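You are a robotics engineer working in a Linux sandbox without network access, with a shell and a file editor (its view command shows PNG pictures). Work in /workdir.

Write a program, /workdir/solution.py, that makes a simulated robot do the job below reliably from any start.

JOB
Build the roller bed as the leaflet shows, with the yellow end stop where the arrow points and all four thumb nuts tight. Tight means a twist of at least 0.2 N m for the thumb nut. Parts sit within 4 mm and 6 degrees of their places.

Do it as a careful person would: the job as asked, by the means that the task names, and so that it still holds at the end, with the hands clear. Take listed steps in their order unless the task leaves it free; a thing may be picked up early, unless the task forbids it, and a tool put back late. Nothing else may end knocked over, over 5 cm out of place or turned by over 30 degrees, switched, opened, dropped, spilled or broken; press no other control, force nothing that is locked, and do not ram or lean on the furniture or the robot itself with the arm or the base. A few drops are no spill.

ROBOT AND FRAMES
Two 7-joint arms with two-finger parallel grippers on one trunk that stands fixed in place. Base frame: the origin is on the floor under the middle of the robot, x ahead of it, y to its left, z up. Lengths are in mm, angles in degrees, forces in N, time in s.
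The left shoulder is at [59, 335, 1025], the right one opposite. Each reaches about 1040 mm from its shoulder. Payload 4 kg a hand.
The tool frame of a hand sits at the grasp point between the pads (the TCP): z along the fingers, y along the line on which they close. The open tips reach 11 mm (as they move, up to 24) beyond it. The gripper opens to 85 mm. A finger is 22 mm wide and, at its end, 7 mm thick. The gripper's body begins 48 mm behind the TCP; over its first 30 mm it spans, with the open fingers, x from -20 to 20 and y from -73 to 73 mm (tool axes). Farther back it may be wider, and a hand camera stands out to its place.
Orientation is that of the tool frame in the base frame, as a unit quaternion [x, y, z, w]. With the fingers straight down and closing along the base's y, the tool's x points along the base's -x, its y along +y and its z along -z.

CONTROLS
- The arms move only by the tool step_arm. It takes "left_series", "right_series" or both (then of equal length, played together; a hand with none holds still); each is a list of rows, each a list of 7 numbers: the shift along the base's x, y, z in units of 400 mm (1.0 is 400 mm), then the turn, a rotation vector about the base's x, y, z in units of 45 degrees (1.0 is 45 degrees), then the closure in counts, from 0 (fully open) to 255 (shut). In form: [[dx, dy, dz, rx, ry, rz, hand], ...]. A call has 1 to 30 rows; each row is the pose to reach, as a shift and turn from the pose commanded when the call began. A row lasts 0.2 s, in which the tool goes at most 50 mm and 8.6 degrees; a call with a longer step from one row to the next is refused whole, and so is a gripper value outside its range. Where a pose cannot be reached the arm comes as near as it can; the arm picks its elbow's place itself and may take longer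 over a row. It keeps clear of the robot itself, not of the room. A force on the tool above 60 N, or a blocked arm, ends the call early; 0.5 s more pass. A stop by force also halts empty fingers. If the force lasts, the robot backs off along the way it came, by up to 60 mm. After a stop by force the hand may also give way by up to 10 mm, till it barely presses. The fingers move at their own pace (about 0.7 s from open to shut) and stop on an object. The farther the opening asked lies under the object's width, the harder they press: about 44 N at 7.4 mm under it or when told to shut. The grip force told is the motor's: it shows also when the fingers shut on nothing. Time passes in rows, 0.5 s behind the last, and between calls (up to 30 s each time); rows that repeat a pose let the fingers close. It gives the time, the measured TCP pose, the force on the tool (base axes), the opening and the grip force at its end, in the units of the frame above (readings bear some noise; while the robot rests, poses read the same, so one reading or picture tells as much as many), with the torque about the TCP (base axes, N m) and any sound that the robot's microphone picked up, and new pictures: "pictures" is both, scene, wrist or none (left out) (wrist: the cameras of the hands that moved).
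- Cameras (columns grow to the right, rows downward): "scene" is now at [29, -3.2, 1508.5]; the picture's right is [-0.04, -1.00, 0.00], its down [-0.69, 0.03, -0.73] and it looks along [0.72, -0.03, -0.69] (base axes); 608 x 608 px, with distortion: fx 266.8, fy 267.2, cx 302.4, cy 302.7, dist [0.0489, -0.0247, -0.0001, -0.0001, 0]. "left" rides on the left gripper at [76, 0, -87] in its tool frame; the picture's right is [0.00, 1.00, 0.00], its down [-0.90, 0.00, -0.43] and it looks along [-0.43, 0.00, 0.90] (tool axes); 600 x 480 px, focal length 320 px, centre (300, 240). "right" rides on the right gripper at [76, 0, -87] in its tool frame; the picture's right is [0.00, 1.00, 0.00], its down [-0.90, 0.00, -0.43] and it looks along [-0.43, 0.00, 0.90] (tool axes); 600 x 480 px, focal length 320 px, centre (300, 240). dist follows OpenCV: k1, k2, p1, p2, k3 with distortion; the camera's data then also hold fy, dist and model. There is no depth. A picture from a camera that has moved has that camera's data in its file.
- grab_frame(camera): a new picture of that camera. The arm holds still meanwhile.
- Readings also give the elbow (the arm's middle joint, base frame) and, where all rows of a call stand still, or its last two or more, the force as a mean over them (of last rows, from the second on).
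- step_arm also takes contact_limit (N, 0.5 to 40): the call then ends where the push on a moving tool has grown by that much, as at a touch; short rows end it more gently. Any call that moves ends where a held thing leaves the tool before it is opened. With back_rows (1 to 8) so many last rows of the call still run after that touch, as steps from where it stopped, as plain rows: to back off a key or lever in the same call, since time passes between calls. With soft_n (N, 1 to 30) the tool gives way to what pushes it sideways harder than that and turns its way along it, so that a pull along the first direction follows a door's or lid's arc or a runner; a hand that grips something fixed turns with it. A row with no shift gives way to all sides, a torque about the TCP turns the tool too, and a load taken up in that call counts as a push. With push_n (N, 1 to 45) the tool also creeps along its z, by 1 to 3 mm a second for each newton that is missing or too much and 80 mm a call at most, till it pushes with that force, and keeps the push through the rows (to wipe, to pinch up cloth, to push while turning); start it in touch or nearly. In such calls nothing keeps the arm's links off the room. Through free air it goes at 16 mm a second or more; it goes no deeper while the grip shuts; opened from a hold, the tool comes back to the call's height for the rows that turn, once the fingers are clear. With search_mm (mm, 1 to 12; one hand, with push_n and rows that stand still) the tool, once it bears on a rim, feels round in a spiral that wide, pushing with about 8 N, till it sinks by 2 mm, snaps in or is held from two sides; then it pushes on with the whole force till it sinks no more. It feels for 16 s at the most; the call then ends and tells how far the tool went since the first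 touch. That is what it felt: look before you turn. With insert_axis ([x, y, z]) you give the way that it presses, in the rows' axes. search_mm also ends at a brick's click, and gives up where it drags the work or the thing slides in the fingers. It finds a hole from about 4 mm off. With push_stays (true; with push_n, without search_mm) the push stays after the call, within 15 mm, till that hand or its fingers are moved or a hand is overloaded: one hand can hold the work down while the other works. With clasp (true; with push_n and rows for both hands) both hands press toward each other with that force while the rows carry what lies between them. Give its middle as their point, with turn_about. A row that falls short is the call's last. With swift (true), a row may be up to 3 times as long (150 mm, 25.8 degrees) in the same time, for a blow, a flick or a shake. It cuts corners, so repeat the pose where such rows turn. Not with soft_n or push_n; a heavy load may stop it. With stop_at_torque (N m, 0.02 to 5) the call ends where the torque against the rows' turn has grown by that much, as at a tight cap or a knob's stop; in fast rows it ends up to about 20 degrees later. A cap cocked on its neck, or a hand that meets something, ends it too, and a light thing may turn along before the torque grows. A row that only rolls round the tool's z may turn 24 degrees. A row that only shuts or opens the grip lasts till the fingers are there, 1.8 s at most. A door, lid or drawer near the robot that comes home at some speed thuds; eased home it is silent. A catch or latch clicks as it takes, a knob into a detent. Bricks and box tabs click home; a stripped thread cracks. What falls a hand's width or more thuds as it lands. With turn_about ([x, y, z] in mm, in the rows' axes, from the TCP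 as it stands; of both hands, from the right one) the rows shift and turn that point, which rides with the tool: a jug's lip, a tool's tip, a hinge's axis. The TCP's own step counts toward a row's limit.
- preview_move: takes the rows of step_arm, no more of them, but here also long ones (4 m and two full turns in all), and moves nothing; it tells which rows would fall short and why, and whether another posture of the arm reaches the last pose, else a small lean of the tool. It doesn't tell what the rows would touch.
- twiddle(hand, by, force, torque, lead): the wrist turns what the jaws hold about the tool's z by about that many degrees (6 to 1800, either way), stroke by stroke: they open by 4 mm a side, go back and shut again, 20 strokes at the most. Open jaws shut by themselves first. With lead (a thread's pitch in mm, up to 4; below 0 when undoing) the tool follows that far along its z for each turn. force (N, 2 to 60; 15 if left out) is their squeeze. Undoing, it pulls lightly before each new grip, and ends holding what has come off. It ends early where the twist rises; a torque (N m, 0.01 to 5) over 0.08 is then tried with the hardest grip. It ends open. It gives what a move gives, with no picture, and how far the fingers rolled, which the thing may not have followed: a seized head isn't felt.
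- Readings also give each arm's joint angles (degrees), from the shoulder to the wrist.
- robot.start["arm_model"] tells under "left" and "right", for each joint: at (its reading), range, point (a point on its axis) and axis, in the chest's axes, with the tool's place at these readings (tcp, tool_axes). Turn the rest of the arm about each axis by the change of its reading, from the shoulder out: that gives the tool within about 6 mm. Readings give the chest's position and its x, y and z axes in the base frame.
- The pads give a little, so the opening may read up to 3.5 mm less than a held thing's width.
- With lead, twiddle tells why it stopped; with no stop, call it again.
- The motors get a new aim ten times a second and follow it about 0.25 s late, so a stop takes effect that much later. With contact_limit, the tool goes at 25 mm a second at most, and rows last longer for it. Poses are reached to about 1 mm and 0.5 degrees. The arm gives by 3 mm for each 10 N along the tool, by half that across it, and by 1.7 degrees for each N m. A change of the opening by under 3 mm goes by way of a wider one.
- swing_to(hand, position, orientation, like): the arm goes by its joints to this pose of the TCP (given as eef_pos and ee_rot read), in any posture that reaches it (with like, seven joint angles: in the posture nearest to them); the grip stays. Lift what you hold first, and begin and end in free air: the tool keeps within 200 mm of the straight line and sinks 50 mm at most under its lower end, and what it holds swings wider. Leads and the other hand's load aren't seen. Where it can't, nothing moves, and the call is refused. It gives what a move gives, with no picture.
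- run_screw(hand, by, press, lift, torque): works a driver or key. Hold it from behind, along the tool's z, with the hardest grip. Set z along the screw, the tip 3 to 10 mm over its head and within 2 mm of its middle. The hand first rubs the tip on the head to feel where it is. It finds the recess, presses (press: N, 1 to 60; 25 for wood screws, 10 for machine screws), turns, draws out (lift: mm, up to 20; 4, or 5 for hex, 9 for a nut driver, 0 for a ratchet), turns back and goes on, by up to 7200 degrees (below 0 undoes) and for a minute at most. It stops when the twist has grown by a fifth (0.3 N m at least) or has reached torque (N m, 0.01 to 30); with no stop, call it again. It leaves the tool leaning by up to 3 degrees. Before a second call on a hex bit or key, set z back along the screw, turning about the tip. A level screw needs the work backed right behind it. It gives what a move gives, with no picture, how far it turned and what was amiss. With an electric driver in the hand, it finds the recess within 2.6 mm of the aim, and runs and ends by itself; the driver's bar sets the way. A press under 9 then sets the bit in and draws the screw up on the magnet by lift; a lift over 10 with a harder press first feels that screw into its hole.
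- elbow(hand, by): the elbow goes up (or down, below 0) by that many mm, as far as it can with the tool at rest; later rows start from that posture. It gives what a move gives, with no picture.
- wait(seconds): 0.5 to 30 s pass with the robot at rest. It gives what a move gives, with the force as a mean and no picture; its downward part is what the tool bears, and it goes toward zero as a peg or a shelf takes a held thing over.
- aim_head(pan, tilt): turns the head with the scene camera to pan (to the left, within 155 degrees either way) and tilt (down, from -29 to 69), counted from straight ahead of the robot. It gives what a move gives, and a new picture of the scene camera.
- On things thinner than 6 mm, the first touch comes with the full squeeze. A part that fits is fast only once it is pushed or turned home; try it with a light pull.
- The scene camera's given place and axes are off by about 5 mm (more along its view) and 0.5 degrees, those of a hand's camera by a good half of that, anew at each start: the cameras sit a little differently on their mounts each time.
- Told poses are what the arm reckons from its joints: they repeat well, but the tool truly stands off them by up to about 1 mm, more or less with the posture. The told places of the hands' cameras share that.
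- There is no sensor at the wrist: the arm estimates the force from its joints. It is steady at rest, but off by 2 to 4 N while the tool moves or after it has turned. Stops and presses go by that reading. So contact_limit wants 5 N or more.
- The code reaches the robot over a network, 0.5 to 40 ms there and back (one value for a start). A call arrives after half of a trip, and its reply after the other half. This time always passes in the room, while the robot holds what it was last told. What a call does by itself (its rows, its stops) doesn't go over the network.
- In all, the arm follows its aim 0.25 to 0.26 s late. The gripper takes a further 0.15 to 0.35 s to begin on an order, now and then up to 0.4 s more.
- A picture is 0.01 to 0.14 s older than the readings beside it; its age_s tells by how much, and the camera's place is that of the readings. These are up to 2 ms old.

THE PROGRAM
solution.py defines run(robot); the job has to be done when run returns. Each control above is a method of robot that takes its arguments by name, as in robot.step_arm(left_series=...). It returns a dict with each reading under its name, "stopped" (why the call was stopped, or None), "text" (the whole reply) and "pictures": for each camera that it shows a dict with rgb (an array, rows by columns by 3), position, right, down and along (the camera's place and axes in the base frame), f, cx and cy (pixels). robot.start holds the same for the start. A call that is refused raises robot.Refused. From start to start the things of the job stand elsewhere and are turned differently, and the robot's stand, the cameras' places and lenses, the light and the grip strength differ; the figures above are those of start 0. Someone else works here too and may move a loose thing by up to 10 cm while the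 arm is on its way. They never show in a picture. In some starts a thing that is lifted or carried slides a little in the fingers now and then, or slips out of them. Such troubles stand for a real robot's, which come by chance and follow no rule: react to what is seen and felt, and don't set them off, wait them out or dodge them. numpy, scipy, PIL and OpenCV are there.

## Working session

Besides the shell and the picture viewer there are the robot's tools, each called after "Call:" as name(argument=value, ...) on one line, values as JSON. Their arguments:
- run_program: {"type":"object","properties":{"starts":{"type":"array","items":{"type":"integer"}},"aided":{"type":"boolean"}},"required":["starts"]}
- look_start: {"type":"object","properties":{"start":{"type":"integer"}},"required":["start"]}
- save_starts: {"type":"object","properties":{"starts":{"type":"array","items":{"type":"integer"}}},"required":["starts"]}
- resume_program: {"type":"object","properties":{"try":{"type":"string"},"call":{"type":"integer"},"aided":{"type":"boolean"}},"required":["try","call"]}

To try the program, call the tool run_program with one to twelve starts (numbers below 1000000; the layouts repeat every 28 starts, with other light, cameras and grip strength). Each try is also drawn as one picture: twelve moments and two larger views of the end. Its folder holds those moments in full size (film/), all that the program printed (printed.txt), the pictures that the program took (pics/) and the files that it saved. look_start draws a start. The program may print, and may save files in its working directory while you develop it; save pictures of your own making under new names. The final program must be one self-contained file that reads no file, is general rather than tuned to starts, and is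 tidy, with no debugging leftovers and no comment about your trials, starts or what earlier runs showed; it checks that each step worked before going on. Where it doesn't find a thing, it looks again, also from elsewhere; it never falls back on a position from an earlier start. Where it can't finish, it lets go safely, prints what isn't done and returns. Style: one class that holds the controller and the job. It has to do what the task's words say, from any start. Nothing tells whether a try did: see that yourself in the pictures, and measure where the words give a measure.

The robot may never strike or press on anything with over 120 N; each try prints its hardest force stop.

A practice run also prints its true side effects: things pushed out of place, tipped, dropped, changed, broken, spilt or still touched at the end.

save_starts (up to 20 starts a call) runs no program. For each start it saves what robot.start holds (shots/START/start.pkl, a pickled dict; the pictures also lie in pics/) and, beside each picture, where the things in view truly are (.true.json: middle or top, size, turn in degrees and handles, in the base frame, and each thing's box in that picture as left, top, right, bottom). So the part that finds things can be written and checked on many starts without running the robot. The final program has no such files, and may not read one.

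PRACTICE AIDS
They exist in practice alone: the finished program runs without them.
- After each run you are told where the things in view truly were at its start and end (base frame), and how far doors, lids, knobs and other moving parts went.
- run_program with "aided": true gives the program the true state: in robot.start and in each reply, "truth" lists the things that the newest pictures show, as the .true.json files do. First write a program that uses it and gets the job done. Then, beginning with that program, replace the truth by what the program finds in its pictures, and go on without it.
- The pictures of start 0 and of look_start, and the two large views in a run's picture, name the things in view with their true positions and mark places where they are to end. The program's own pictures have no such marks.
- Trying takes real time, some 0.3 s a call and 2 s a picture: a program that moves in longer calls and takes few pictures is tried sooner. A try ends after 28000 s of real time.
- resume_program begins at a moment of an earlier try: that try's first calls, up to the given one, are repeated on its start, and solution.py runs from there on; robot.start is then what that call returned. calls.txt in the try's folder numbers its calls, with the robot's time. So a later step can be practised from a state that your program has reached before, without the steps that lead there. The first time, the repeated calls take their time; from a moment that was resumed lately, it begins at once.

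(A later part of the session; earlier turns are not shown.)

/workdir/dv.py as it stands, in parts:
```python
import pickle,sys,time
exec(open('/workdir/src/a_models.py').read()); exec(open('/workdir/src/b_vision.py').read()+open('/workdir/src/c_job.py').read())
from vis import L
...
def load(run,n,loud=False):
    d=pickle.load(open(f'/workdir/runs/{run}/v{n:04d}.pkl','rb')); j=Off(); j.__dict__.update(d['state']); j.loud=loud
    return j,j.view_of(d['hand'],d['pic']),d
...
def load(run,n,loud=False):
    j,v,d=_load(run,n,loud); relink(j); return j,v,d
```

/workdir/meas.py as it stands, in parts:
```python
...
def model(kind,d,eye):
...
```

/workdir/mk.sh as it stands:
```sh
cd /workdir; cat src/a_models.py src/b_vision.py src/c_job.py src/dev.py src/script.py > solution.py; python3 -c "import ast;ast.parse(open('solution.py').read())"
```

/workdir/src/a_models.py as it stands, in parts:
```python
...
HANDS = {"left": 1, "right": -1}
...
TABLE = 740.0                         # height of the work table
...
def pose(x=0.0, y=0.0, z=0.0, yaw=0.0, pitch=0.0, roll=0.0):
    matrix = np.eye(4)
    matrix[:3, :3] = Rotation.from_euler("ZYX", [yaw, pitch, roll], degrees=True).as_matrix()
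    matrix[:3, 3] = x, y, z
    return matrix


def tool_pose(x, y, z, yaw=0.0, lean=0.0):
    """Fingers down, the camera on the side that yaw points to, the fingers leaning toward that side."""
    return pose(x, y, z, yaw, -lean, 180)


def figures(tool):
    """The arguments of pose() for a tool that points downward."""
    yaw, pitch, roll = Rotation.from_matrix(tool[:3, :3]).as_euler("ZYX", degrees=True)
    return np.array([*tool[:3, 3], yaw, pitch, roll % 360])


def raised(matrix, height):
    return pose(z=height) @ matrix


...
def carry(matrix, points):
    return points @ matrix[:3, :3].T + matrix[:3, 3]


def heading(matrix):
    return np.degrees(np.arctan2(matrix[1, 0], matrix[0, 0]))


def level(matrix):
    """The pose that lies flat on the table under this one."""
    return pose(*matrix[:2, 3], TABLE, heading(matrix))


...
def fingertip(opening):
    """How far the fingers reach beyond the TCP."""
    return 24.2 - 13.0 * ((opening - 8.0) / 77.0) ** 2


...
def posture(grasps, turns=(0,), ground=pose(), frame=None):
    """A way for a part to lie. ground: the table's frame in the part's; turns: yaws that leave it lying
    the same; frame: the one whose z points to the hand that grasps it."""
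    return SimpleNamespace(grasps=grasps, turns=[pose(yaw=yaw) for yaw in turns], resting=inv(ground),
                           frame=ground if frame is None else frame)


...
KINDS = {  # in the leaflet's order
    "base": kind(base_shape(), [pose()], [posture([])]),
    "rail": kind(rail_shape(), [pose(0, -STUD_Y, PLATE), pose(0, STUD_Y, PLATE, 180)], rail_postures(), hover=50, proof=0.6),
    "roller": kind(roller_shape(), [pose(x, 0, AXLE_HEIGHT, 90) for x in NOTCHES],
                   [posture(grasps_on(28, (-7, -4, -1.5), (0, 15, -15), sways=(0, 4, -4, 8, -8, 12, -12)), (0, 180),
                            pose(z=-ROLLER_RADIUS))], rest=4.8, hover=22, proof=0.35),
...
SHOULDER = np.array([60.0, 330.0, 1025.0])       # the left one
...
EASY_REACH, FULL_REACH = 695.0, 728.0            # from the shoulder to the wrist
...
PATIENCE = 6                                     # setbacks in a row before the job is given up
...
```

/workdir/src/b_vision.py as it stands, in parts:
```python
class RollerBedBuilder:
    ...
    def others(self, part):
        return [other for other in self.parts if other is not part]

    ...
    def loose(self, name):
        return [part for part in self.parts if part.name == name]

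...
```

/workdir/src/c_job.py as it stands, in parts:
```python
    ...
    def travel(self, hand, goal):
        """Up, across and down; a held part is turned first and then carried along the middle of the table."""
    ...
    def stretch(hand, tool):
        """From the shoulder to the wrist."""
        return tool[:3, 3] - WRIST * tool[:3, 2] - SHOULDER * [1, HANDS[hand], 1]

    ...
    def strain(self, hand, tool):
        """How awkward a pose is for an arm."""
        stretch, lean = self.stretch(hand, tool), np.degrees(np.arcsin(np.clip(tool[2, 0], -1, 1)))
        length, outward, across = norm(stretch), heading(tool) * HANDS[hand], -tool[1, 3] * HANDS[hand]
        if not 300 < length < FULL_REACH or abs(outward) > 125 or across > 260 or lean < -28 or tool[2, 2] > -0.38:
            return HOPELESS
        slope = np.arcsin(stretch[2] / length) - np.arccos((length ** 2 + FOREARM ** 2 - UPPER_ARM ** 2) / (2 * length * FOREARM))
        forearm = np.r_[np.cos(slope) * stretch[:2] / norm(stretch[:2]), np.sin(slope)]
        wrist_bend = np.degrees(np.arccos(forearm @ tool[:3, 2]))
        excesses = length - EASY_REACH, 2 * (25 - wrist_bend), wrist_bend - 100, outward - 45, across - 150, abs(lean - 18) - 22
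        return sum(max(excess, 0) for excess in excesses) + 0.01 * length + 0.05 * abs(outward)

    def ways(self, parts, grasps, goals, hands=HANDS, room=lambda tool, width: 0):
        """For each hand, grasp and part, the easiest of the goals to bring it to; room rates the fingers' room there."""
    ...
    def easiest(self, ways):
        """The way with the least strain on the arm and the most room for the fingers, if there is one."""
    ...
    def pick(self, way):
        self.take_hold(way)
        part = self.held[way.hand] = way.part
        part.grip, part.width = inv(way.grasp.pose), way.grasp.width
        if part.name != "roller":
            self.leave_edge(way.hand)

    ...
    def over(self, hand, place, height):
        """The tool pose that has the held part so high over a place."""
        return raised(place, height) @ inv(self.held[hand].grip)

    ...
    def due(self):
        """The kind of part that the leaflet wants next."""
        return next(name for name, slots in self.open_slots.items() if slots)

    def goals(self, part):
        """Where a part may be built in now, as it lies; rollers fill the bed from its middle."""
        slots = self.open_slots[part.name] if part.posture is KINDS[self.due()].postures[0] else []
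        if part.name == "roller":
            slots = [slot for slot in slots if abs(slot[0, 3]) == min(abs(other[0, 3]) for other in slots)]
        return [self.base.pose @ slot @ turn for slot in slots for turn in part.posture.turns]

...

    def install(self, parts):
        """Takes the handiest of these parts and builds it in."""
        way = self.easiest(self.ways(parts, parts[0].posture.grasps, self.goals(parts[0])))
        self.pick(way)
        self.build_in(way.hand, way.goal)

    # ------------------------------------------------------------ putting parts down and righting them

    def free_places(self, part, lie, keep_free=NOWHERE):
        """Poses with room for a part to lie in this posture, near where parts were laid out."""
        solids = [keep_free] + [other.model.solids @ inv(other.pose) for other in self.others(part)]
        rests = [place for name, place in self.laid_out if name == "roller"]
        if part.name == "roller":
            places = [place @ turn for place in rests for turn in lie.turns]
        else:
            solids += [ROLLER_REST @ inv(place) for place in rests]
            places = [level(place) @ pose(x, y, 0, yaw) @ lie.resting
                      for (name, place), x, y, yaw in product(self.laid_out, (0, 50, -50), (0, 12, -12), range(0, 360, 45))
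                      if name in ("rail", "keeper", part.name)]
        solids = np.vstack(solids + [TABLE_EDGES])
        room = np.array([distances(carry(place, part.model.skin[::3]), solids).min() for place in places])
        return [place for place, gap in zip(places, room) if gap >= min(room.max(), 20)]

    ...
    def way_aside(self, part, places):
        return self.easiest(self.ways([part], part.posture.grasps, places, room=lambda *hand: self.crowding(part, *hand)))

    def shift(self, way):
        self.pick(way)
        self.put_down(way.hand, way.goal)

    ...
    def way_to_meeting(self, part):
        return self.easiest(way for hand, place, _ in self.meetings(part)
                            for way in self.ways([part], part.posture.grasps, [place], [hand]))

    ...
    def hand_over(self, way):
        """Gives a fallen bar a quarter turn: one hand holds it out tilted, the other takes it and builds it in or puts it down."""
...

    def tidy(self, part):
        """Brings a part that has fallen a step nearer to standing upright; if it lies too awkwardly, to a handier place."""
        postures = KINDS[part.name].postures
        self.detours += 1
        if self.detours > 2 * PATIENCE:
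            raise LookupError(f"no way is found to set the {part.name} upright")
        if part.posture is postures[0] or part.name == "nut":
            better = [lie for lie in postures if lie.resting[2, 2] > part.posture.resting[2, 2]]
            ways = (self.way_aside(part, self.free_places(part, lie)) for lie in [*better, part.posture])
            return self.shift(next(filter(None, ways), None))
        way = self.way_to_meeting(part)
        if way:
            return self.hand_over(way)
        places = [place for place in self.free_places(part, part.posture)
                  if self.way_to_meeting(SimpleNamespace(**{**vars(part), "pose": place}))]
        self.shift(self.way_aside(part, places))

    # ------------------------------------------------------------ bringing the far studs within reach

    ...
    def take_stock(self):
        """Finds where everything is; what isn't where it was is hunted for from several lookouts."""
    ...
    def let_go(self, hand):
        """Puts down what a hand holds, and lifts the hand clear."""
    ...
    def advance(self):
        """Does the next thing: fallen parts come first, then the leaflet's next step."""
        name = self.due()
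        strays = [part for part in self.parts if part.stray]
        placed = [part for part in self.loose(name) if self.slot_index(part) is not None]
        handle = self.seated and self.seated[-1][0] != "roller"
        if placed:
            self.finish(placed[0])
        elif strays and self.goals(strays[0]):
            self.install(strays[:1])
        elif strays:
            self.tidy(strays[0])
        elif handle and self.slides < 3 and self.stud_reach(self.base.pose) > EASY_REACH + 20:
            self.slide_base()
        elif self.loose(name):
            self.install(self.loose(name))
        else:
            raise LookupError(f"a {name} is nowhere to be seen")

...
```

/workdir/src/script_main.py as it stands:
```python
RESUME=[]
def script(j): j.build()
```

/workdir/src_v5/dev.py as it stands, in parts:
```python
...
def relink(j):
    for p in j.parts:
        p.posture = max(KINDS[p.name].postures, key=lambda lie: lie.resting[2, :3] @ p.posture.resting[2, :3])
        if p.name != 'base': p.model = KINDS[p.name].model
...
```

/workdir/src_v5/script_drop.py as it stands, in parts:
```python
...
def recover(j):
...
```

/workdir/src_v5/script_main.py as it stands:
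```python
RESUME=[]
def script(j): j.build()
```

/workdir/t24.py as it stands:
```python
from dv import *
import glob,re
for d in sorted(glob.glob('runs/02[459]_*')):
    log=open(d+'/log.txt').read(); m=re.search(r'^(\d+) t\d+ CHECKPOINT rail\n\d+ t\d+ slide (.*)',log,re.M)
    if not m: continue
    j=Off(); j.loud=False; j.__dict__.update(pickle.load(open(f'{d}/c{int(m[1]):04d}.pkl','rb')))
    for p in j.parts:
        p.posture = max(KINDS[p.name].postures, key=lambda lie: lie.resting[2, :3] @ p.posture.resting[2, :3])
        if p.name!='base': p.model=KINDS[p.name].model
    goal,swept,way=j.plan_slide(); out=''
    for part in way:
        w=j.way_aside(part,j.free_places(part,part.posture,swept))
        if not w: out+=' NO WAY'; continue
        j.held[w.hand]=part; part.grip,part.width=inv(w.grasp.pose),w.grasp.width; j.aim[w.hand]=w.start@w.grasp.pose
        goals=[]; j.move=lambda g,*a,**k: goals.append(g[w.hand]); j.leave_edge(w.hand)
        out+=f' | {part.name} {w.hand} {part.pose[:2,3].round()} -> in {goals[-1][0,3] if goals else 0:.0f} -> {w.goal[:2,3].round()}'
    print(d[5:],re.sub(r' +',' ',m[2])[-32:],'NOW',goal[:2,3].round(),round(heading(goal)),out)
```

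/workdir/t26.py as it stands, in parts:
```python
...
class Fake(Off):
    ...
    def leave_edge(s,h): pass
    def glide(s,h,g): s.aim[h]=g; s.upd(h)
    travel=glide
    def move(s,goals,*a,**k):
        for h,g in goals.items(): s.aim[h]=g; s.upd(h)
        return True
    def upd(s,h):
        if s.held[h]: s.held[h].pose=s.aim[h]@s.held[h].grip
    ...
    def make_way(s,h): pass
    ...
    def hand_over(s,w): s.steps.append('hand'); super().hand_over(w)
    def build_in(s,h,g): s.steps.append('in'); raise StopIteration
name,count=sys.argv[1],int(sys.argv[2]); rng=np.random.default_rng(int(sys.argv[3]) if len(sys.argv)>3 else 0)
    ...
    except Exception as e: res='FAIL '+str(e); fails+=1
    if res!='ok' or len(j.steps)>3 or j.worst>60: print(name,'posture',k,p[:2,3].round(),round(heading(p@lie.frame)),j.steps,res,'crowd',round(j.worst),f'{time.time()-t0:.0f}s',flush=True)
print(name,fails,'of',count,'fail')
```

```bash
cd /workdir && python3 - <<'EOF'
p='src/c_job.py'; s=open(p).read()
new='''    def rake_in(self, part):
        """Draws a part that no grasp reaches toward the nearer shoulder, with the fingers leaning over it."""
        hand = "left" if part.pose[1, 3] > 0 else "right"
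        ahead, aside, _ = part.pose[:3, 3] - SHOULDER * [1, HANDS[hand], 1]
        ray = pose(*part.pose[:2, 3], TABLE, np.degrees(np.arctan2(aside, ahead)))
        points = carry(inv(ray) @ part.pose, part.model.skin)
        start = points[abs(points[:, 1]) < 20, 0].max() + 40
        end = min(EASY_REACH - np.hypot(ahead, aside), -30)
        self.make_way(hand)
        self.opening[hand] = 14.0
        behind, drawn = (ray @ tool_pose(x, 0, 12, lean=40) @ pose(z=-fingertip(14)) for x in (start, end))
        self.travel(hand, raised(behind, 50))
        if self.move({hand: behind}, 5.0, contact_limit=10):
            self.move({hand: drawn}, 5.0, contact_limit=10)
        self.parts = self.others(part)
        raise RuntimeError(f"the {part.name} lay out of reach and had to be drawn in")

    def tidy(self, part):
'''
s=s.replace("    def tidy(self, part):\n",new)
s=s.replace("""        elif strays and self.goals(strays[0]):
""","""        elif strays and not self.way_aside(strays[0], [strays[0].pose]):
            self.rake_in(strays[0])
        elif strays and self.goals(strays[0]):
""")
open(p,'w').write(s)
s=open('t26.py').read()
s=s.replace("    def build_in(s,h,g)","""    def rake_in(s,part):
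        hand = "left" if part.pose[1, 3] > 0 else "right"; ray=(part.pose[:3,3]-SHOULDER*[1,HANDS[hand],1])*[1,1,0]; keep=s.parts
        try: super().rake_in(part)
        except RuntimeError: pass
        s.parts=keep; s.steps.append('rake%d'%s.far); s.far=0; part.pose=pose(*ray/norm(ray)*(min(EASY_REACH-norm(ray),-30)-25))@part.pose
        if len(s.steps)>6: raise RuntimeError('rakes')
    def build_in(s,h,g)""")
s=s.replace("def glide(s,h,g): s.aim[h]=g; s.upd(h)","far=0\n    def glide(s,h,g): s.aim[h]=g; s.upd(h); s.far=max(s.far,norm(s.stretch(h,g)))")
s=s.replace("if res!='ok' or len(j.steps)>3 or j.worst>60:","if res!='ok' or any(x[:4]=='rake' and int(x[4:])>728 for x in j.steps) or sum(x[:4]=='rake' for x in j.steps)>1:")
open('t26.py','w').write(s)
EOF
(timeout 500 python3 t26.py nut 80 > /tmp/n.txt 2>&1 &) ; timeout 500 sh -c 'python3 t26.py roller 40; python3 t26.py stop 60; python3 t26.py keeper 50; python3 t26.py rail 50' > /tmp/o.txt 2>&1; sleep 20; cat /tmp/o.txt /tmp/n.txt | cut -c1-130 | head -60
```

```text
roller posture 0 [908. -43.] 93 ['rake740', 'in'] ok crowd 71 1s
roller posture 0 [879.  12.] -56 ['rake752', 'in'] ok crowd 0 0s
roller posture 0 [921.  97.] -65 ['rake750', 'in'] ok crowd 0 0s
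roller posture 0 [919.   4.] 91 ['rake767', 'in'] ok crowd 60 1s
roller posture 0 [893. -26.] 131 ['rake735', 'in'] ok crowd 0 0s
roller posture 0 [ 903. -121.] -121 ['rake733', 'in'] ok crowd 0 0s
roller 0 of 40 fail
stop posture 1 [906. -43.] 93 ['rake757', 'put', 'hand', 'in'] ok crowd 139 0s
stop posture 1 [ 898. -470.] 123 ['rake729', 'hand', 'put', 'in'] ok crowd 0 0s
stop posture 1 [917.  67.] -87 ['rake729', 'hand', 'in'] ok crowd 0 0s
stop posture 0 [879.  12.] -56 ['rake745', 'in'] ok crowd 213 0s
stop posture 1 [820. 155.] 81 ['rake639', 'rake529', 'hand', 'in'] ok crowd 0 0s
stop 0 of 60 fail
keeper posture 1 [838. -92.] 84 ['rake667', 'rake524', 'put', 'hand', 'in'] ok crowd 131 0s
keeper posture 1 [915.  67.] -87 ['rake731', 'hand', 'in'] ok crowd 8 0s
keeper posture 1 [ 714. -364.] 63 [] FAIL no way crowd 0 0s
keeper posture 1 [ 827. -422.] 45 ['rake640'] FAIL no way crowd 0 0s
keeper posture 1 [885. -44.] 92 ['rake726', 'rake523', 'put', 'hand', 'in'] ok crowd 34 0s
keeper posture 1 [840. -38.] 83 ['rake692', 'rake529', 'put', 'hand', 'in'] ok crowd 144 0s
keeper posture 1 [880.  53.] 74 ['rake713', 'rake518', 'put', 'hand', 'in'] ok crowd 394 0s
keeper posture 1 [873.  20.] 88 ['rake723', 'rake523', 'put', 'hand', 'in'] ok crowd 45 0s
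keeper 2 of 50 fail
rail posture 3 [800. 354.] 16 ['hand'] FAIL there is no place to put the rail crowd 0 0s
rail posture 3 [851. -29.] 85 ['rake693', 'hand'] FAIL there is no place to put the rail crowd 0 0s
rail posture 3 [904. -45.] 74 ['rake742', 'hand'] FAIL there is no place to put the rail crowd 0 0s
rail posture 3 [ 890. -236.] 101 ['rake673', 'hand'] FAIL there is no place to put the rail crowd 0 0s
rail posture 3 [907.  25.] 76 ['rake738', 'hand'] FAIL there is no place to put the rail crowd 0 0s
rail posture 3 [ 830. -440.] -141 ['hand'] FAIL there is no place to put the rail crowd 0 0s
rail posture 1 [890.  42.] 81 ['rake736', 'hand', 'in'] ok crowd 0 0s
rail posture 3 [895. -92.] 93 ['rake708', 'hand'] FAIL there is no place to put the rail crowd 0 0s
rail posture 0 [828. 436.] 126 [] FAIL no way crowd 0 0s
rail posture 3 [ 761. -212.] 1 ['hand'] FAIL there is no place to put the rail crowd 0 0s
rail posture 1 [865. -44.] -91 ['rake686', 'hand'] FAIL there is no place to put the rail crowd 0 0s
rail 10 of 50 fail
nut posture 3 [908. -43.] 93 ['rake734', 'put', 'put', 'put', 'in'] ok crowd 396 2s
```

```bash
cd /workdir && sed -n '/^from dv/,/^name,count/p' t26.py | head -n -1 > t26lib.py && cat > t27.py <<'EOF'
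exec(open('t26lib.py').read())
def setup(run,call,name,k,x,y,yaw):
    j=Fake(); j.loud=False; j.__dict__.update(pickle.load(open(f'runs/{run}/c{call:04d}.pkl','rb'))); relink(j); j.detours=0; j.setbacks=1; j.steps=[]; j.worst=0
    part=j.loose(name)[0]; lie=KINDS[name].postures[k]
    p=pose(x,y,TABLE)@lie.resting; p=pose(x,y,TABLE,yaw-heading(p@lie.frame))@lie.resting
    part.pose,part.posture,part.stray=p,lie,True
    return j,part
j,part=setup('033_start129',225,'keeper',1,714,-364,63)
w=j.way_aside(part,[part.pose]); print(w.hand,figures(w.start@w.grasp.pose).round())
pl=j.free_places(part,part.posture); print(len(pl),sorted({round(heading(p@part.posture.frame)/45)*45 for p in pl}))
ok=[p for p in pl if j.way_to_meeting(SimpleNamespace(**{**vars(part),'pose':p}))]; print(len(ok),sorted({(round(heading(p@part.posture.frame)/45)*45,int(np.sign(p[1,3]))) for p in ok}))
j,part=setup('033_start129',11,'rail',3,761,-212,1); j.loud=True
try: j.advance()
except Exception as e: print(e)
h=[h for h in HANDS if j.held[h]][0]; print(h,[i for i,l in enumerate(KINDS['rail'].postures) if l is part.posture],figures(j.aim[h]).round())
pl=j.free_places(part,part.posture); print(len(pl),sorted({(round(heading(p@part.posture.frame)/45)*45,int(np.sign(p[1,3]))) for p in pl}))
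for p in pl[:6]: print(figures(j.over(h,p,50)).round(), j.strain(h,j.over(h,p,50)))
EOF
python3 t27.py; cat /tmp/n.txt | cut -c1-130
```

```text
nut posture 3 [908. -43.] 93 ['rake734', 'put', 'put', 'put', 'in'] ok crowd 396 2s
nut 0 of 80 failTraceback (most recent call last):
  File "/workdir/t27.py", line 9, in <module>
    w=j.way_aside(part,[part.pose]); print(w.hand,figures(w.start@w.grasp.pose).round())
                                           ^^^^^^
AttributeError: 'NoneType' object has no attribute 'hand'
```

```bash
cd /workdir && python3 - <<'EOF'
p='src/c_job.py'; s=open(p).read()
old=s[s.index("    def tidy(self, part):"):s.index("    # ------------------------------------------------------------ bringing the far studs")]
new='''    def recover(self, part):
        """Builds in a part that has fallen or been moved, or else brings it a step nearer to lying upright and handy."""
        self.detours += 1
        if self.detours > 2 * PATIENCE:
            raise LookupError(f"no way is found to pick the {part.name} up")
        way = self.way_in([part])
        if way:
            return self.install(way)
        postures, places, better = KINDS[part.name].postures, self.free_places(part, part.posture), []
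        if part.name == "nut":
            better = [self.free_places(part, lie) for lie in postures if lie.resting[2, 2] > part.posture.resting[2, 2]]
        elif part.posture is not postures[0]:
            way = self.way_to_meeting(part)
            if way:
                return self.hand_over(way)
            better = [[place for place in places if self.way_to_meeting(SimpleNamespace(**{**vars(part), "pose": place}))]]
        for choice in [*better, places]:
            way = self.way_aside(part, choice)
            if way:
                return self.shift(way)
        return self.rake_in(part)

'''
s=s.replace(old,new)
old=s[s.index("    def install(self, parts):"):s.index("    # ------------------------------------------------------------ putting parts down")]
new='''    def way_in(self, parts):
        """The easiest way to build one of these parts in."""
        return self.easiest(self.ways(parts, parts[0].posture.grasps, self.goals(parts[0])))

    def install(self, way):
        self.pick(way)
        self.build_in(way.hand, way.goal)

'''
s=s.replace(old,new)
old=s[s.index("        elif strays and not self.way_aside"):s.index("        elif handle and self.slides")]
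s=s.replace(old,"""        elif strays:
            self.recover(strays[0])
""")
s=s.replace("self.install(self.loose(name))","self.install(self.way_in(self.loose(name)))")
open(p,'w').write(s)
EOF
sed -i '/^j,part=setup(.033_start129.,225/,/^ok=/d' t27.py; python3 t27.py
```

```text
plan
plan rail right 20 0.0 [ 708. -213.  770.    1.  -20.  180.] [627. -21. 931. -14. -14. 227.]
there is no place to put the rail
left [2] [725. -17. 959.   0. -10. 180.]
1 [(-180, -1)]
[ 693. -227.  819. -177.  -10.  180.] 1000.0
```

```bash
cd /workdir && python3 - <<'EOF'
p='src/c_job.py'; s=open(p).read()
s=s.replace("""            places = [level(place) @ pose(x, y, 0, yaw) @ lie.resting
""","""            centred = pose(*-carry(lie.resting, part.model.skin)[:, :2].mean(0)) @ lie.resting
            places = [level(place) @ pose(x, y, 0, yaw) @ centred
""")
s=s.replace("if gap >= min(room.max(), 20)]","if gap >= min(room.max() - 4, 20)]")
open(p,'w').write(s)
EOF
python3 t24.py | cut -c1-150 | tail -8; (timeout 500 sh -c 'python3 t26.py nut 60 1; python3 t26.py roller 40 1' > /tmp/n.txt 2>&1 &) ; timeout 500 sh -c 'python3 t26.py stop 80 1; python3 t26.py keeper 80; python3 t26.py rail 100' > /tmp/o.txt 2>&1; sleep 10; cat /tmp/o.txt /tmp/n.txt | grep -E "FAIL|fail" | cut -c1-150 | head -40
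```

```text
029_start121 .] [645. -23. 740.] -87 ['stop'] NOW [645. -23.] -87  | stop left [559.  44.] -> in 584 -> [635. 194.]
029_start122 4. 740.] [646. -14. 740.] -89 [] NOW [646. -14.] -89  | stop left [529. -57.] -> in 579 -> [650. 197.]
029_start123 .] [646. -19. 740.] -88 ['stop'] NOW [646. -19.] -88  | stop left [541.  -8.] -> in 596 -> [685. 188.]
029_start124 0.] [646. -4. 740.] -90 ['stop'] NOW [646.  -4.] -90  | stop left [550.  54.] -> in 565 -> [650. 197.]
029_start125 .] [642. -19. 740.] -90 ['stop'] NOW [642. -19.] -90  | stop left [544. -67.] -> in 584 -> [697. 177.]
029_start126 0.] [646. -7. 740.] -90 ['stop'] NOW [646.  -7.] -90  | stop left [551. -58.] -> in 581 -> [650. 186.]
029_start127 0.] [645. -0. 740.] -90 ['stop'] NOW [645.  -0.] -90  | stop left [550. -85.] -> in 575 -> [633. 201.]
029_start128 .] [646. -18. 741.] -88 ['stop'] NOW [646. -18.] -88  | stop left [543. -26.] -> in 593 -> [651. 191.]
stop 0 of 80 fail
keeper posture 1 [ 714. -364.] 63 ['put', 'put', 'put', 'put', 'put', 'put', 'put', 'put', 'put', 'put', 'put', 'put'] FAIL no way is found to pick th
keeper posture 1 [ 827. -422.] 45 ['rake640', 'put', 'put', 'put', 'put', 'put', 'put', 'put', 'put', 'put', 'put', 'put'] FAIL no way is found to pic
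keeper posture 1 [ 792. -305.] 59 ['rake593', 'put', 'put', 'put', 'put', 'put', 'put', 'put', 'put', 'put', 'put', 'put'] FAIL no way is found to pic
keeper 3 of 80 fail
rail posture 3 [851. -29.] 85 ['rake693', 'hand'] FAIL there is no place to put the rail crowd 0 0s
rail posture 3 [904. -45.] 74 ['rake742', 'hand'] FAIL there is no place to put the rail crowd 0 0s
rail posture 3 [ 890. -236.] 101 ['rake673', 'hand'] FAIL there is no place to put the rail crowd 0 0s
rail posture 3 [907.  25.] 76 ['rake738', 'hand'] FAIL there is no place to put the rail crowd 0 0s
rail posture 3 [895. -92.] 93 ['rake708', 'hand'] FAIL there is no place to put the rail crowd 0 0s
rail posture 3 [ 761. -212.] 1 ['hand'] FAIL there is no place to put the rail crowd 0 0s
rail posture 1 [865. -44.] -91 ['rake686', 'hand'] FAIL there is no place to put the rail crowd 0 0s
rail posture 3 [ 785. -507.] 13 ['hand'] FAIL there is no place to put the rail crowd 0 0s
rail posture 1 [922. -24.] -91 ['rake747', 'hand'] FAIL there is no place to put the rail crowd 0 0s
rail posture 3 [821. -43.] -89 ['rake655', 'hand'] FAIL there is no place to put the rail crowd 0 0s
rail posture 3 [899. -26.] 78 ['rake742', 'hand'] FAIL there is no place to put the rail crowd 0 0s
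rail posture 3 [ 837. -440.] 133 ['hand'] FAIL there is no place to put the rail crowd 0 0s
rail posture 3 [829. -71.] 98 ['rake651', 'hand'] FAIL there is no place to put the rail crowd 0 0s
rail posture 3 [873. -53.] -100 ['rake706', 'hand'] FAIL there is no place to put the rail crowd 0 0s
rail posture 1 [871. -36.] 112 ['rake717', 'hand'] FAIL there is no place to put the rail crowd 0 0s
rail 15 of 100 fail
nut 0 of 60 fail
roller 0 of 40 fail
```

```bash
cd /workdir && python3 t27.py; cat > t28.py <<'EOF'
exec(open('t27.py').read().split("j,part=setup('033_start129',11")[0])
j,part=setup('033_start129',225,'keeper',1,700,-364,63); j.loud=False
for i in range(3):
    try: j.advance()
    except StopIteration: print('in'); break
    except Exception as e: print(e)
    print(j.steps,part.pose[:2,3].round(),round(heading(part.pose@part.posture.frame)))
pl=j.free_places(part,part.posture); print(len(pl),sorted({(round(heading(p@part.posture.frame)/45)*45,int(np.sign(p[1,3]))) for p in pl}))
ok=[p for p in pl if j.way_to_meeting(SimpleNamespace(**{**vars(part),'pose':p}))]; print(len(ok),sorted({(round(heading(p@part.posture.frame)/45)*45,int(np.sign(p[1,3]))) for p in ok}))
EOF
python3 t28.py
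```

```text
plan
plan rail right 14 0.0 [ 710. -213.  769.    1.  -10.  180.] [629. -21. 931.  -7.  -7. 225.]
there is no place to put the rail
left [2] [725. -17. 959.   0. -10. 180.]
3 [(-180, -1), (0, -1)]
[ 733. -218.  819.    3.  -10.  180.] 1000.0
[ 783. -215.  819.    3.  -10.  180.] 1000.0
[ 693. -221.  819. -177.  -10.  180.] 1000.0
['put'] [ 658. -277.] 39
['put', 'put'] [ 688. -208.] 3
['put', 'put', 'put'] [ 688. -208.] 3
24 [(-180, -1), (-135, -1), (0, -1), (45, -1), (180, -1)]
11 [(-180, -1), (-135, -1), (180, -1)]
```

```bash
cd /workdir && python3 - <<'EOF'
import pickle,glob
d=pickle.load(open(glob.glob('shots/*/start.pkl')[0],'rb'))
print([j['range'] for j in d['arm_model']['left']['joints']] if 'joints' in d['arm_model']['left'] else d['arm_model']['left'])
EOF
sed -i 's/abs(outward) > 125/abs(outward) > 140/' src/c_job.py; python3 t28.py
cat > t29.py <<'EOF'
exec(open('t26lib.py').read())
import glob
rng=np.random.default_rng(int(sys.argv[2])); name=sys.argv[1]; n=fails=0
for d in sorted(glob.glob('runs/033_*')+glob.glob('runs/029_start12[1-6]')):
    log=open(d+'/log.txt').read()
    for m in re.finditer(r'^(\d+) t\d+ CHECKPOINT \w+\n(?:\d+ t\d+ slide.*\n)?\d+ t\d+ plan %s \w+ \d+ \S+ \[([^\]]*)\]'%name,log,re.M):
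        for k in range(1,len(KINDS[name].postures)):
          for flip in (0,180):
            j=Fake(); j.loud=False; j.__dict__.update(pickle.load(open(f'{d}/c{int(m[1]):04d}.pkl','rb'))); relink(j); j.detours=0; j.setbacks=1; j.steps=[]; j.worst=0
            j.base.model.half_length=165
            at=np.array(m[2].split()[:2],float); part=min(j.loose(name),key=lambda p:norm(p.pose[:2,3]-at)); lie=KINDS[name].postures[k]
            if part.stray or any(p.stray for p in j.parts): continue
            cen=pose(*-carry(lie.resting,part.model.skin)[:,:2].mean(0))@lie.resting
            p=level(part.pose)@pose(rng.normal(0,10),rng.normal(0,6),0,flip+rng.normal(0,4))@cen
            part.pose,part.posture,part.stray=p,lie,True; n+=1
            try:
                while part.stray or j.due()==name and j.slides: j.advance()
                res='ok'
            except StopIteration: res='ok'
            except Exception as e: res='FAIL '+str(e); fails+=1
            if res!='ok' or len(j.steps)>3: print(d[5:],m[1],'posture',k,p[:2,3].round(),round(heading(p@lie.frame)),j.steps[:5],res,'crowd',round(j.worst),flush=True)
print(name,fails,'of',n,'fail')
EOF
(timeout 500 sh -c 'python3 t29.py rail 0' > /tmp/n.txt 2>&1 &) ; timeout 500 sh -c 'python3 t29.py stop 0; python3 t29.py keeper 0' > /tmp/o.txt 2>&1; sleep 30; cat /tmp/o.txt /tmp/n.txt | cut -c1-150 | head -60
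```

```text
{'at': [1.88, 29.64, -28.27, 82.34, 14.27, 71.58, 148.48], 'range': [[-175.0, 175.0], [-126.0, 126.0], [-175.0, 175.0], [2.0, 145.0], [-175.0, 175.0], [-117.0, 117.0], [-175.0, 175.0]], 'point': [[60.0, 330.0, -128.4], [60.2, 335.4, 0.0], [164.4, 338.3, 182.9], [265.5, 329.4, 367.2], [431.3, 220.5, 302.9], [516.9, 167.8, 269.4], [516.8, 167.6, 102.0]], 'axis': [[0.0, 0.0, -1.0], [0.0327, 0.9995, 0.0], [0.4942, -0.0162, 0.8692], [0.4403, 0.8668, -0.2342], [0.8088, -0.4961, -0.3158], [0.5228, 0.8525, -0.0003], [-0.0001, -0.0003, -1.0]], 'slides': [False, False, False, False, False, False, False], 'tcp': [516.8, 167.5, -40.1], 'tool_axes': [[-1.0, 0.0, 0.0001], [0.0, 1.0, -0.0003], [-0.0001, -0.0003, -1.0]]}
['put'] [ 658. -277.] 39
in
28 [(-180, -1), (-135, -1), (0, -1), (45, -1), (180, -1)]
0 []
033_start119 371 posture 1 [805. 181.] -175 ['put', 'hand', 'put', 'in'] ok crowd 0
033_start129 274 posture 1 [765. 176.] 178 ['put', 'hand', 'put', 'in'] ok crowd 0
033_start131 305 posture 1 [710. 179.] 179 ['put', 'hand', 'put', 'in'] ok crowd 0
stop 0 of 54 fail
029_start121 254 posture 1 [ 719. -284.] 3 ['put', 'put', 'put', 'put', 'put'] FAIL no way is found to pick the keeper up crowd 0
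029_start121 278 posture 1 [765. 228.] 179 ['put', 'hand', 'put', 'in'] ok crowd 0
029_start124 247 posture 1 [ 717. -278.] 2 ['put', 'hand', 'put', 'in'] ok crowd 0
029_start125 278 posture 1 [716. 211.] -179 ['put', 'hand', 'put', 'in'] ok crowd 0
029_start126 248 posture 1 [ 774. -266.] 5 ['put', 'hand', 'put', 'in'] ok crowd 0
033_start118 294 posture 1 [743. 213.] -177 ['put', 'hand', 'put', 'in'] ok crowd 0
033_start119 346 posture 1 [669. 236.] -176 ['put', 'hand', 'put', 'in'] ok crowd 0
033_start127 374 posture 1 [708. 239.] -177 ['put', 'hand', 'put', 'in'] ok crowd 0
033_start129 249 posture 1 [710. 233.] -175 ['put', 'hand', 'put', 'in'] ok crowd 0
033_start130 334 posture 1 [ 704. -284.] -1 ['put', 'hand', 'put', 'in'] ok crowd 0
033_start131 280 posture 1 [ 770. -270.] 2 ['put', 'hand', 'put', 'in'] ok crowd 0
033_start132 255 posture 1 [731. 232.] 175 ['put', 'hand', 'put', 'in'] ok crowd 0
033_start133 280 posture 1 [743. 225.] -177 ['put', 'hand', 'put', 'in'] ok crowd 0
keeper 1 of 56 fail
029_start121 11 posture 3 [662. 183.] -3 ['hand'] FAIL there is no place to put the rail crowd 0
029_start121 11 posture 3 [678. 180.] -179 ['hand'] FAIL there is no place to put the rail crowd 0
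029_start122 11 posture 3 [690. 185.] -1 ['hand'] FAIL there is no place to put the rail crowd 0
029_start122 11 posture 3 [706. 185.] -179 ['hand'] FAIL there is no place to put the rail crowd 0
029_start123 11 posture 3 [753. 186.] 2 ['hand'] FAIL there is no place to put the rail crowd 0
029_start123 11 posture 3 [723. 175.] -177 ['hand'] FAIL there is no place to put the rail crowd 0
029_start124 11 posture 3 [715. 194.] 3 ['hand'] FAIL there is no place to put the rail crowd 0
029_start124 11 posture 3 [678. 184.] -177 ['hand'] FAIL there is no place to put the rail crowd 0
029_start125 11 posture 3 [735. 182.] 3 ['hand'] FAIL there is no place to put the rail crowd 0
029_start125 11 posture 3 [761. 172.] -173 ['hand'] FAIL there is no place to put the rail crowd 0
029_start126 11 posture 3 [698. 180.] 3 ['hand'] FAIL there is no place to put the rail crowd 0
029_start126 11 posture 3 [687. 180.] -178 ['hand'] FAIL there is no place to put the rail crowd 0
033_start118 11 posture 3 [754. 171.] -1 ['hand'] FAIL there is no place to put the rail crowd 0
033_start118 11 posture 3 [731. 164.] 176 ['hand'] FAIL there is no place to put the rail crowd 0
033_start119 11 posture 3 [717. 198.] 4 ['hand'] FAIL there is no place to put the rail crowd 0
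033_start119 11 posture 3 [746. 192.] -176 ['hand'] FAIL there is no place to put the rail crowd 0
033_start127 11 posture 3 [686. 189.] -5 ['hand'] FAIL there is no place to put the rail crowd 0
033_start127 11 posture 3 [659. 191.] 179 ['hand'] FAIL there is no place to put the rail crowd 0
033_start129 11 posture 3 [699. 197.] -6 ['hand'] FAIL there is no place to put the rail crowd 0
033_start129 11 posture 3 [703. 185.] 179 ['hand'] FAIL there is no place to put the rail crowd 0
033_start130 11 posture 3 [707. 187.] -6 ['hand'] FAIL there is no place to put the rail crowd 0
033_start130 11 posture 3 [711. 178.] 173 ['hand'] FAIL there is no place to put the rail crowd 0
033_start130 67 posture 3 [748. 197.] -8 ['hand'] FAIL there is no place to put the rail crowd 0
033_start130 67 posture 3 [751. 180.] 177 ['hand'] FAIL there is no place to put the rail crowd 0
033_start131 11 posture 3 [710. 178.] -4 ['hand'] FAIL there is no place to put the rail crowd 0
033_start131 11 posture 3 [700. 189.] -175 ['hand'] FAIL there is no place to put the rail crowd 0
033_start132 11 posture 3 [677. 210.] -1 ['hand'] FAIL there is no place to put the rail crowd 0
033_start132 11 posture 3 [668. 193.] 180 ['hand'] FAIL there is no place to put the rail crowd 0
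033_start133 11 posture 3 [692. 185.] -3 ['hand'] FAIL there is no place to put the rail crowd 0
033_start133 11 posture 3 [690. 169.] 176 ['hand'] FAIL there is no place to put the rail crowd 0
rail 30 of 90 fail
```

```bash
cd /workdir && cat > src/script.py <<'EOF'
RESUME=[('033_start132',642)]
def script(j):
    j.detours=0
    part=[p for p in j.parts if p.stray][0]
    try: j.rake_in(part)
    except RuntimeError as e: print(e)
    for h in HANDS: j.let_go(h)
    j.take_stock()
    print([(p.name,figures(p.pose).round()) for p in j.parts])
EOF
sh mk.sh
```

```text
(no output)
```

Call:
resume_program(try="033_start132", call=642)

```text
start 132: the program ran to its end; ended at 1025 s after 28 calls; force stops 0; side effects: none; picture: runs/035_start132/film.png
truly, at the start (base frame, mm): roller bed base middle [719.0, -25.0, 769.0], turned -91.0 degrees; notched rail middle [680.0, 193.0, 754.0], turned 0.0 degrees; keeper strip middle [736.0, 239.0, 751.0], turned 1.0 degrees; notched rail middle [669.0, -233.0, 754.0], turned -2.0 degrees; keeper strip middle [754.0, -292.0, 751.0], turned 0.0 degrees; roller middle [576.0, 414.0, 759.0], turned -97.0 degrees; roller middle [635.0, 407.0, 759.0], turned -97.0 degrees; roller middle [695.0, 399.0, 759.0], turned -97.0 degrees; roller middle [559.0, -467.0, 759.0], turned -72.0 degrees; roller middle [616.0, -448.0, 759.0], turned -72.0 degrees; roller middle [673.0, -429.0, 759.0], turned -72.0 degrees; end stop middle [548.0, -18.0, 756.0], turned -80.0 degrees; thumb nut middle [787.0, 294.0, 749.0], turned -16.0 degrees; thumb nut middle [676.0, 283.0, 749.0], turned -7.0 degrees; thumb nut middle [796.0, -341.0, 749.0], turned 0.0 degrees; thumb nut middle [860.0, -375.0, 749.0],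 turned -35.0 degrees
truly, at the end (base frame, mm): roller bed base middle [643.0, -16.0, 769.0], turned -92.0 degrees; notched rail middle [568.0, -14.0, 766.0], turned -92.0 degrees; keeper strip middle [718.0, -18.0, 791.0], turned -92.0 degrees; notched rail middle [718.0, -18.0, 766.0], turned 88.0 degrees; keeper strip middle [569.0, -14.0, 791.0], turned 88.0 degrees; roller middle [644.0, 8.0, 775.0], turned -1.0 degrees; roller middle [646.0, 56.0, 775.0], turned -2.0 degrees; roller middle [647.0, 104.0, 775.0], turned -1.0 degrees; roller middle [642.0, -40.0, 775.0], turned 179.0 degrees; roller middle [641.0, -88.0, 775.0], turned 179.0 degrees; roller middle [641.0, -136.0, 775.0], turned 179.0 degrees; end stop middle [639.0, -161.0, 800.0], turned -1.0 degrees; thumb nut middle [727.0, 361.0, 751.0], turned -102.0 degrees; thumb nut middle [572.0, 131.0, 793.0], turned -69.0 degrees; thumb nut middle [564.0, -159.0, 797.0], turned -51.0 degrees; thumb nut middle [860.0, -375.0, 749.0], turned -35.0 degrees
the nut lay out of reach and had to be drawn in
[('base', array([644., -17., 740., -92.,  -0., 360.])), ('nut', array([ 861., -376.,  740.,   87.,   -0.,  360.])), ('nut', array([721., 361., 745.,  21.,  49.,  13.]))]
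```

```bash
cd /workdir && cp src/script_main.py src/script.py && sh mk.sh && python3 final.py /tmp/f.py; rm -rf src_v6; cp -r src src_v6
```

```text
1426 lines; longest 135 ; over 130: 3
```

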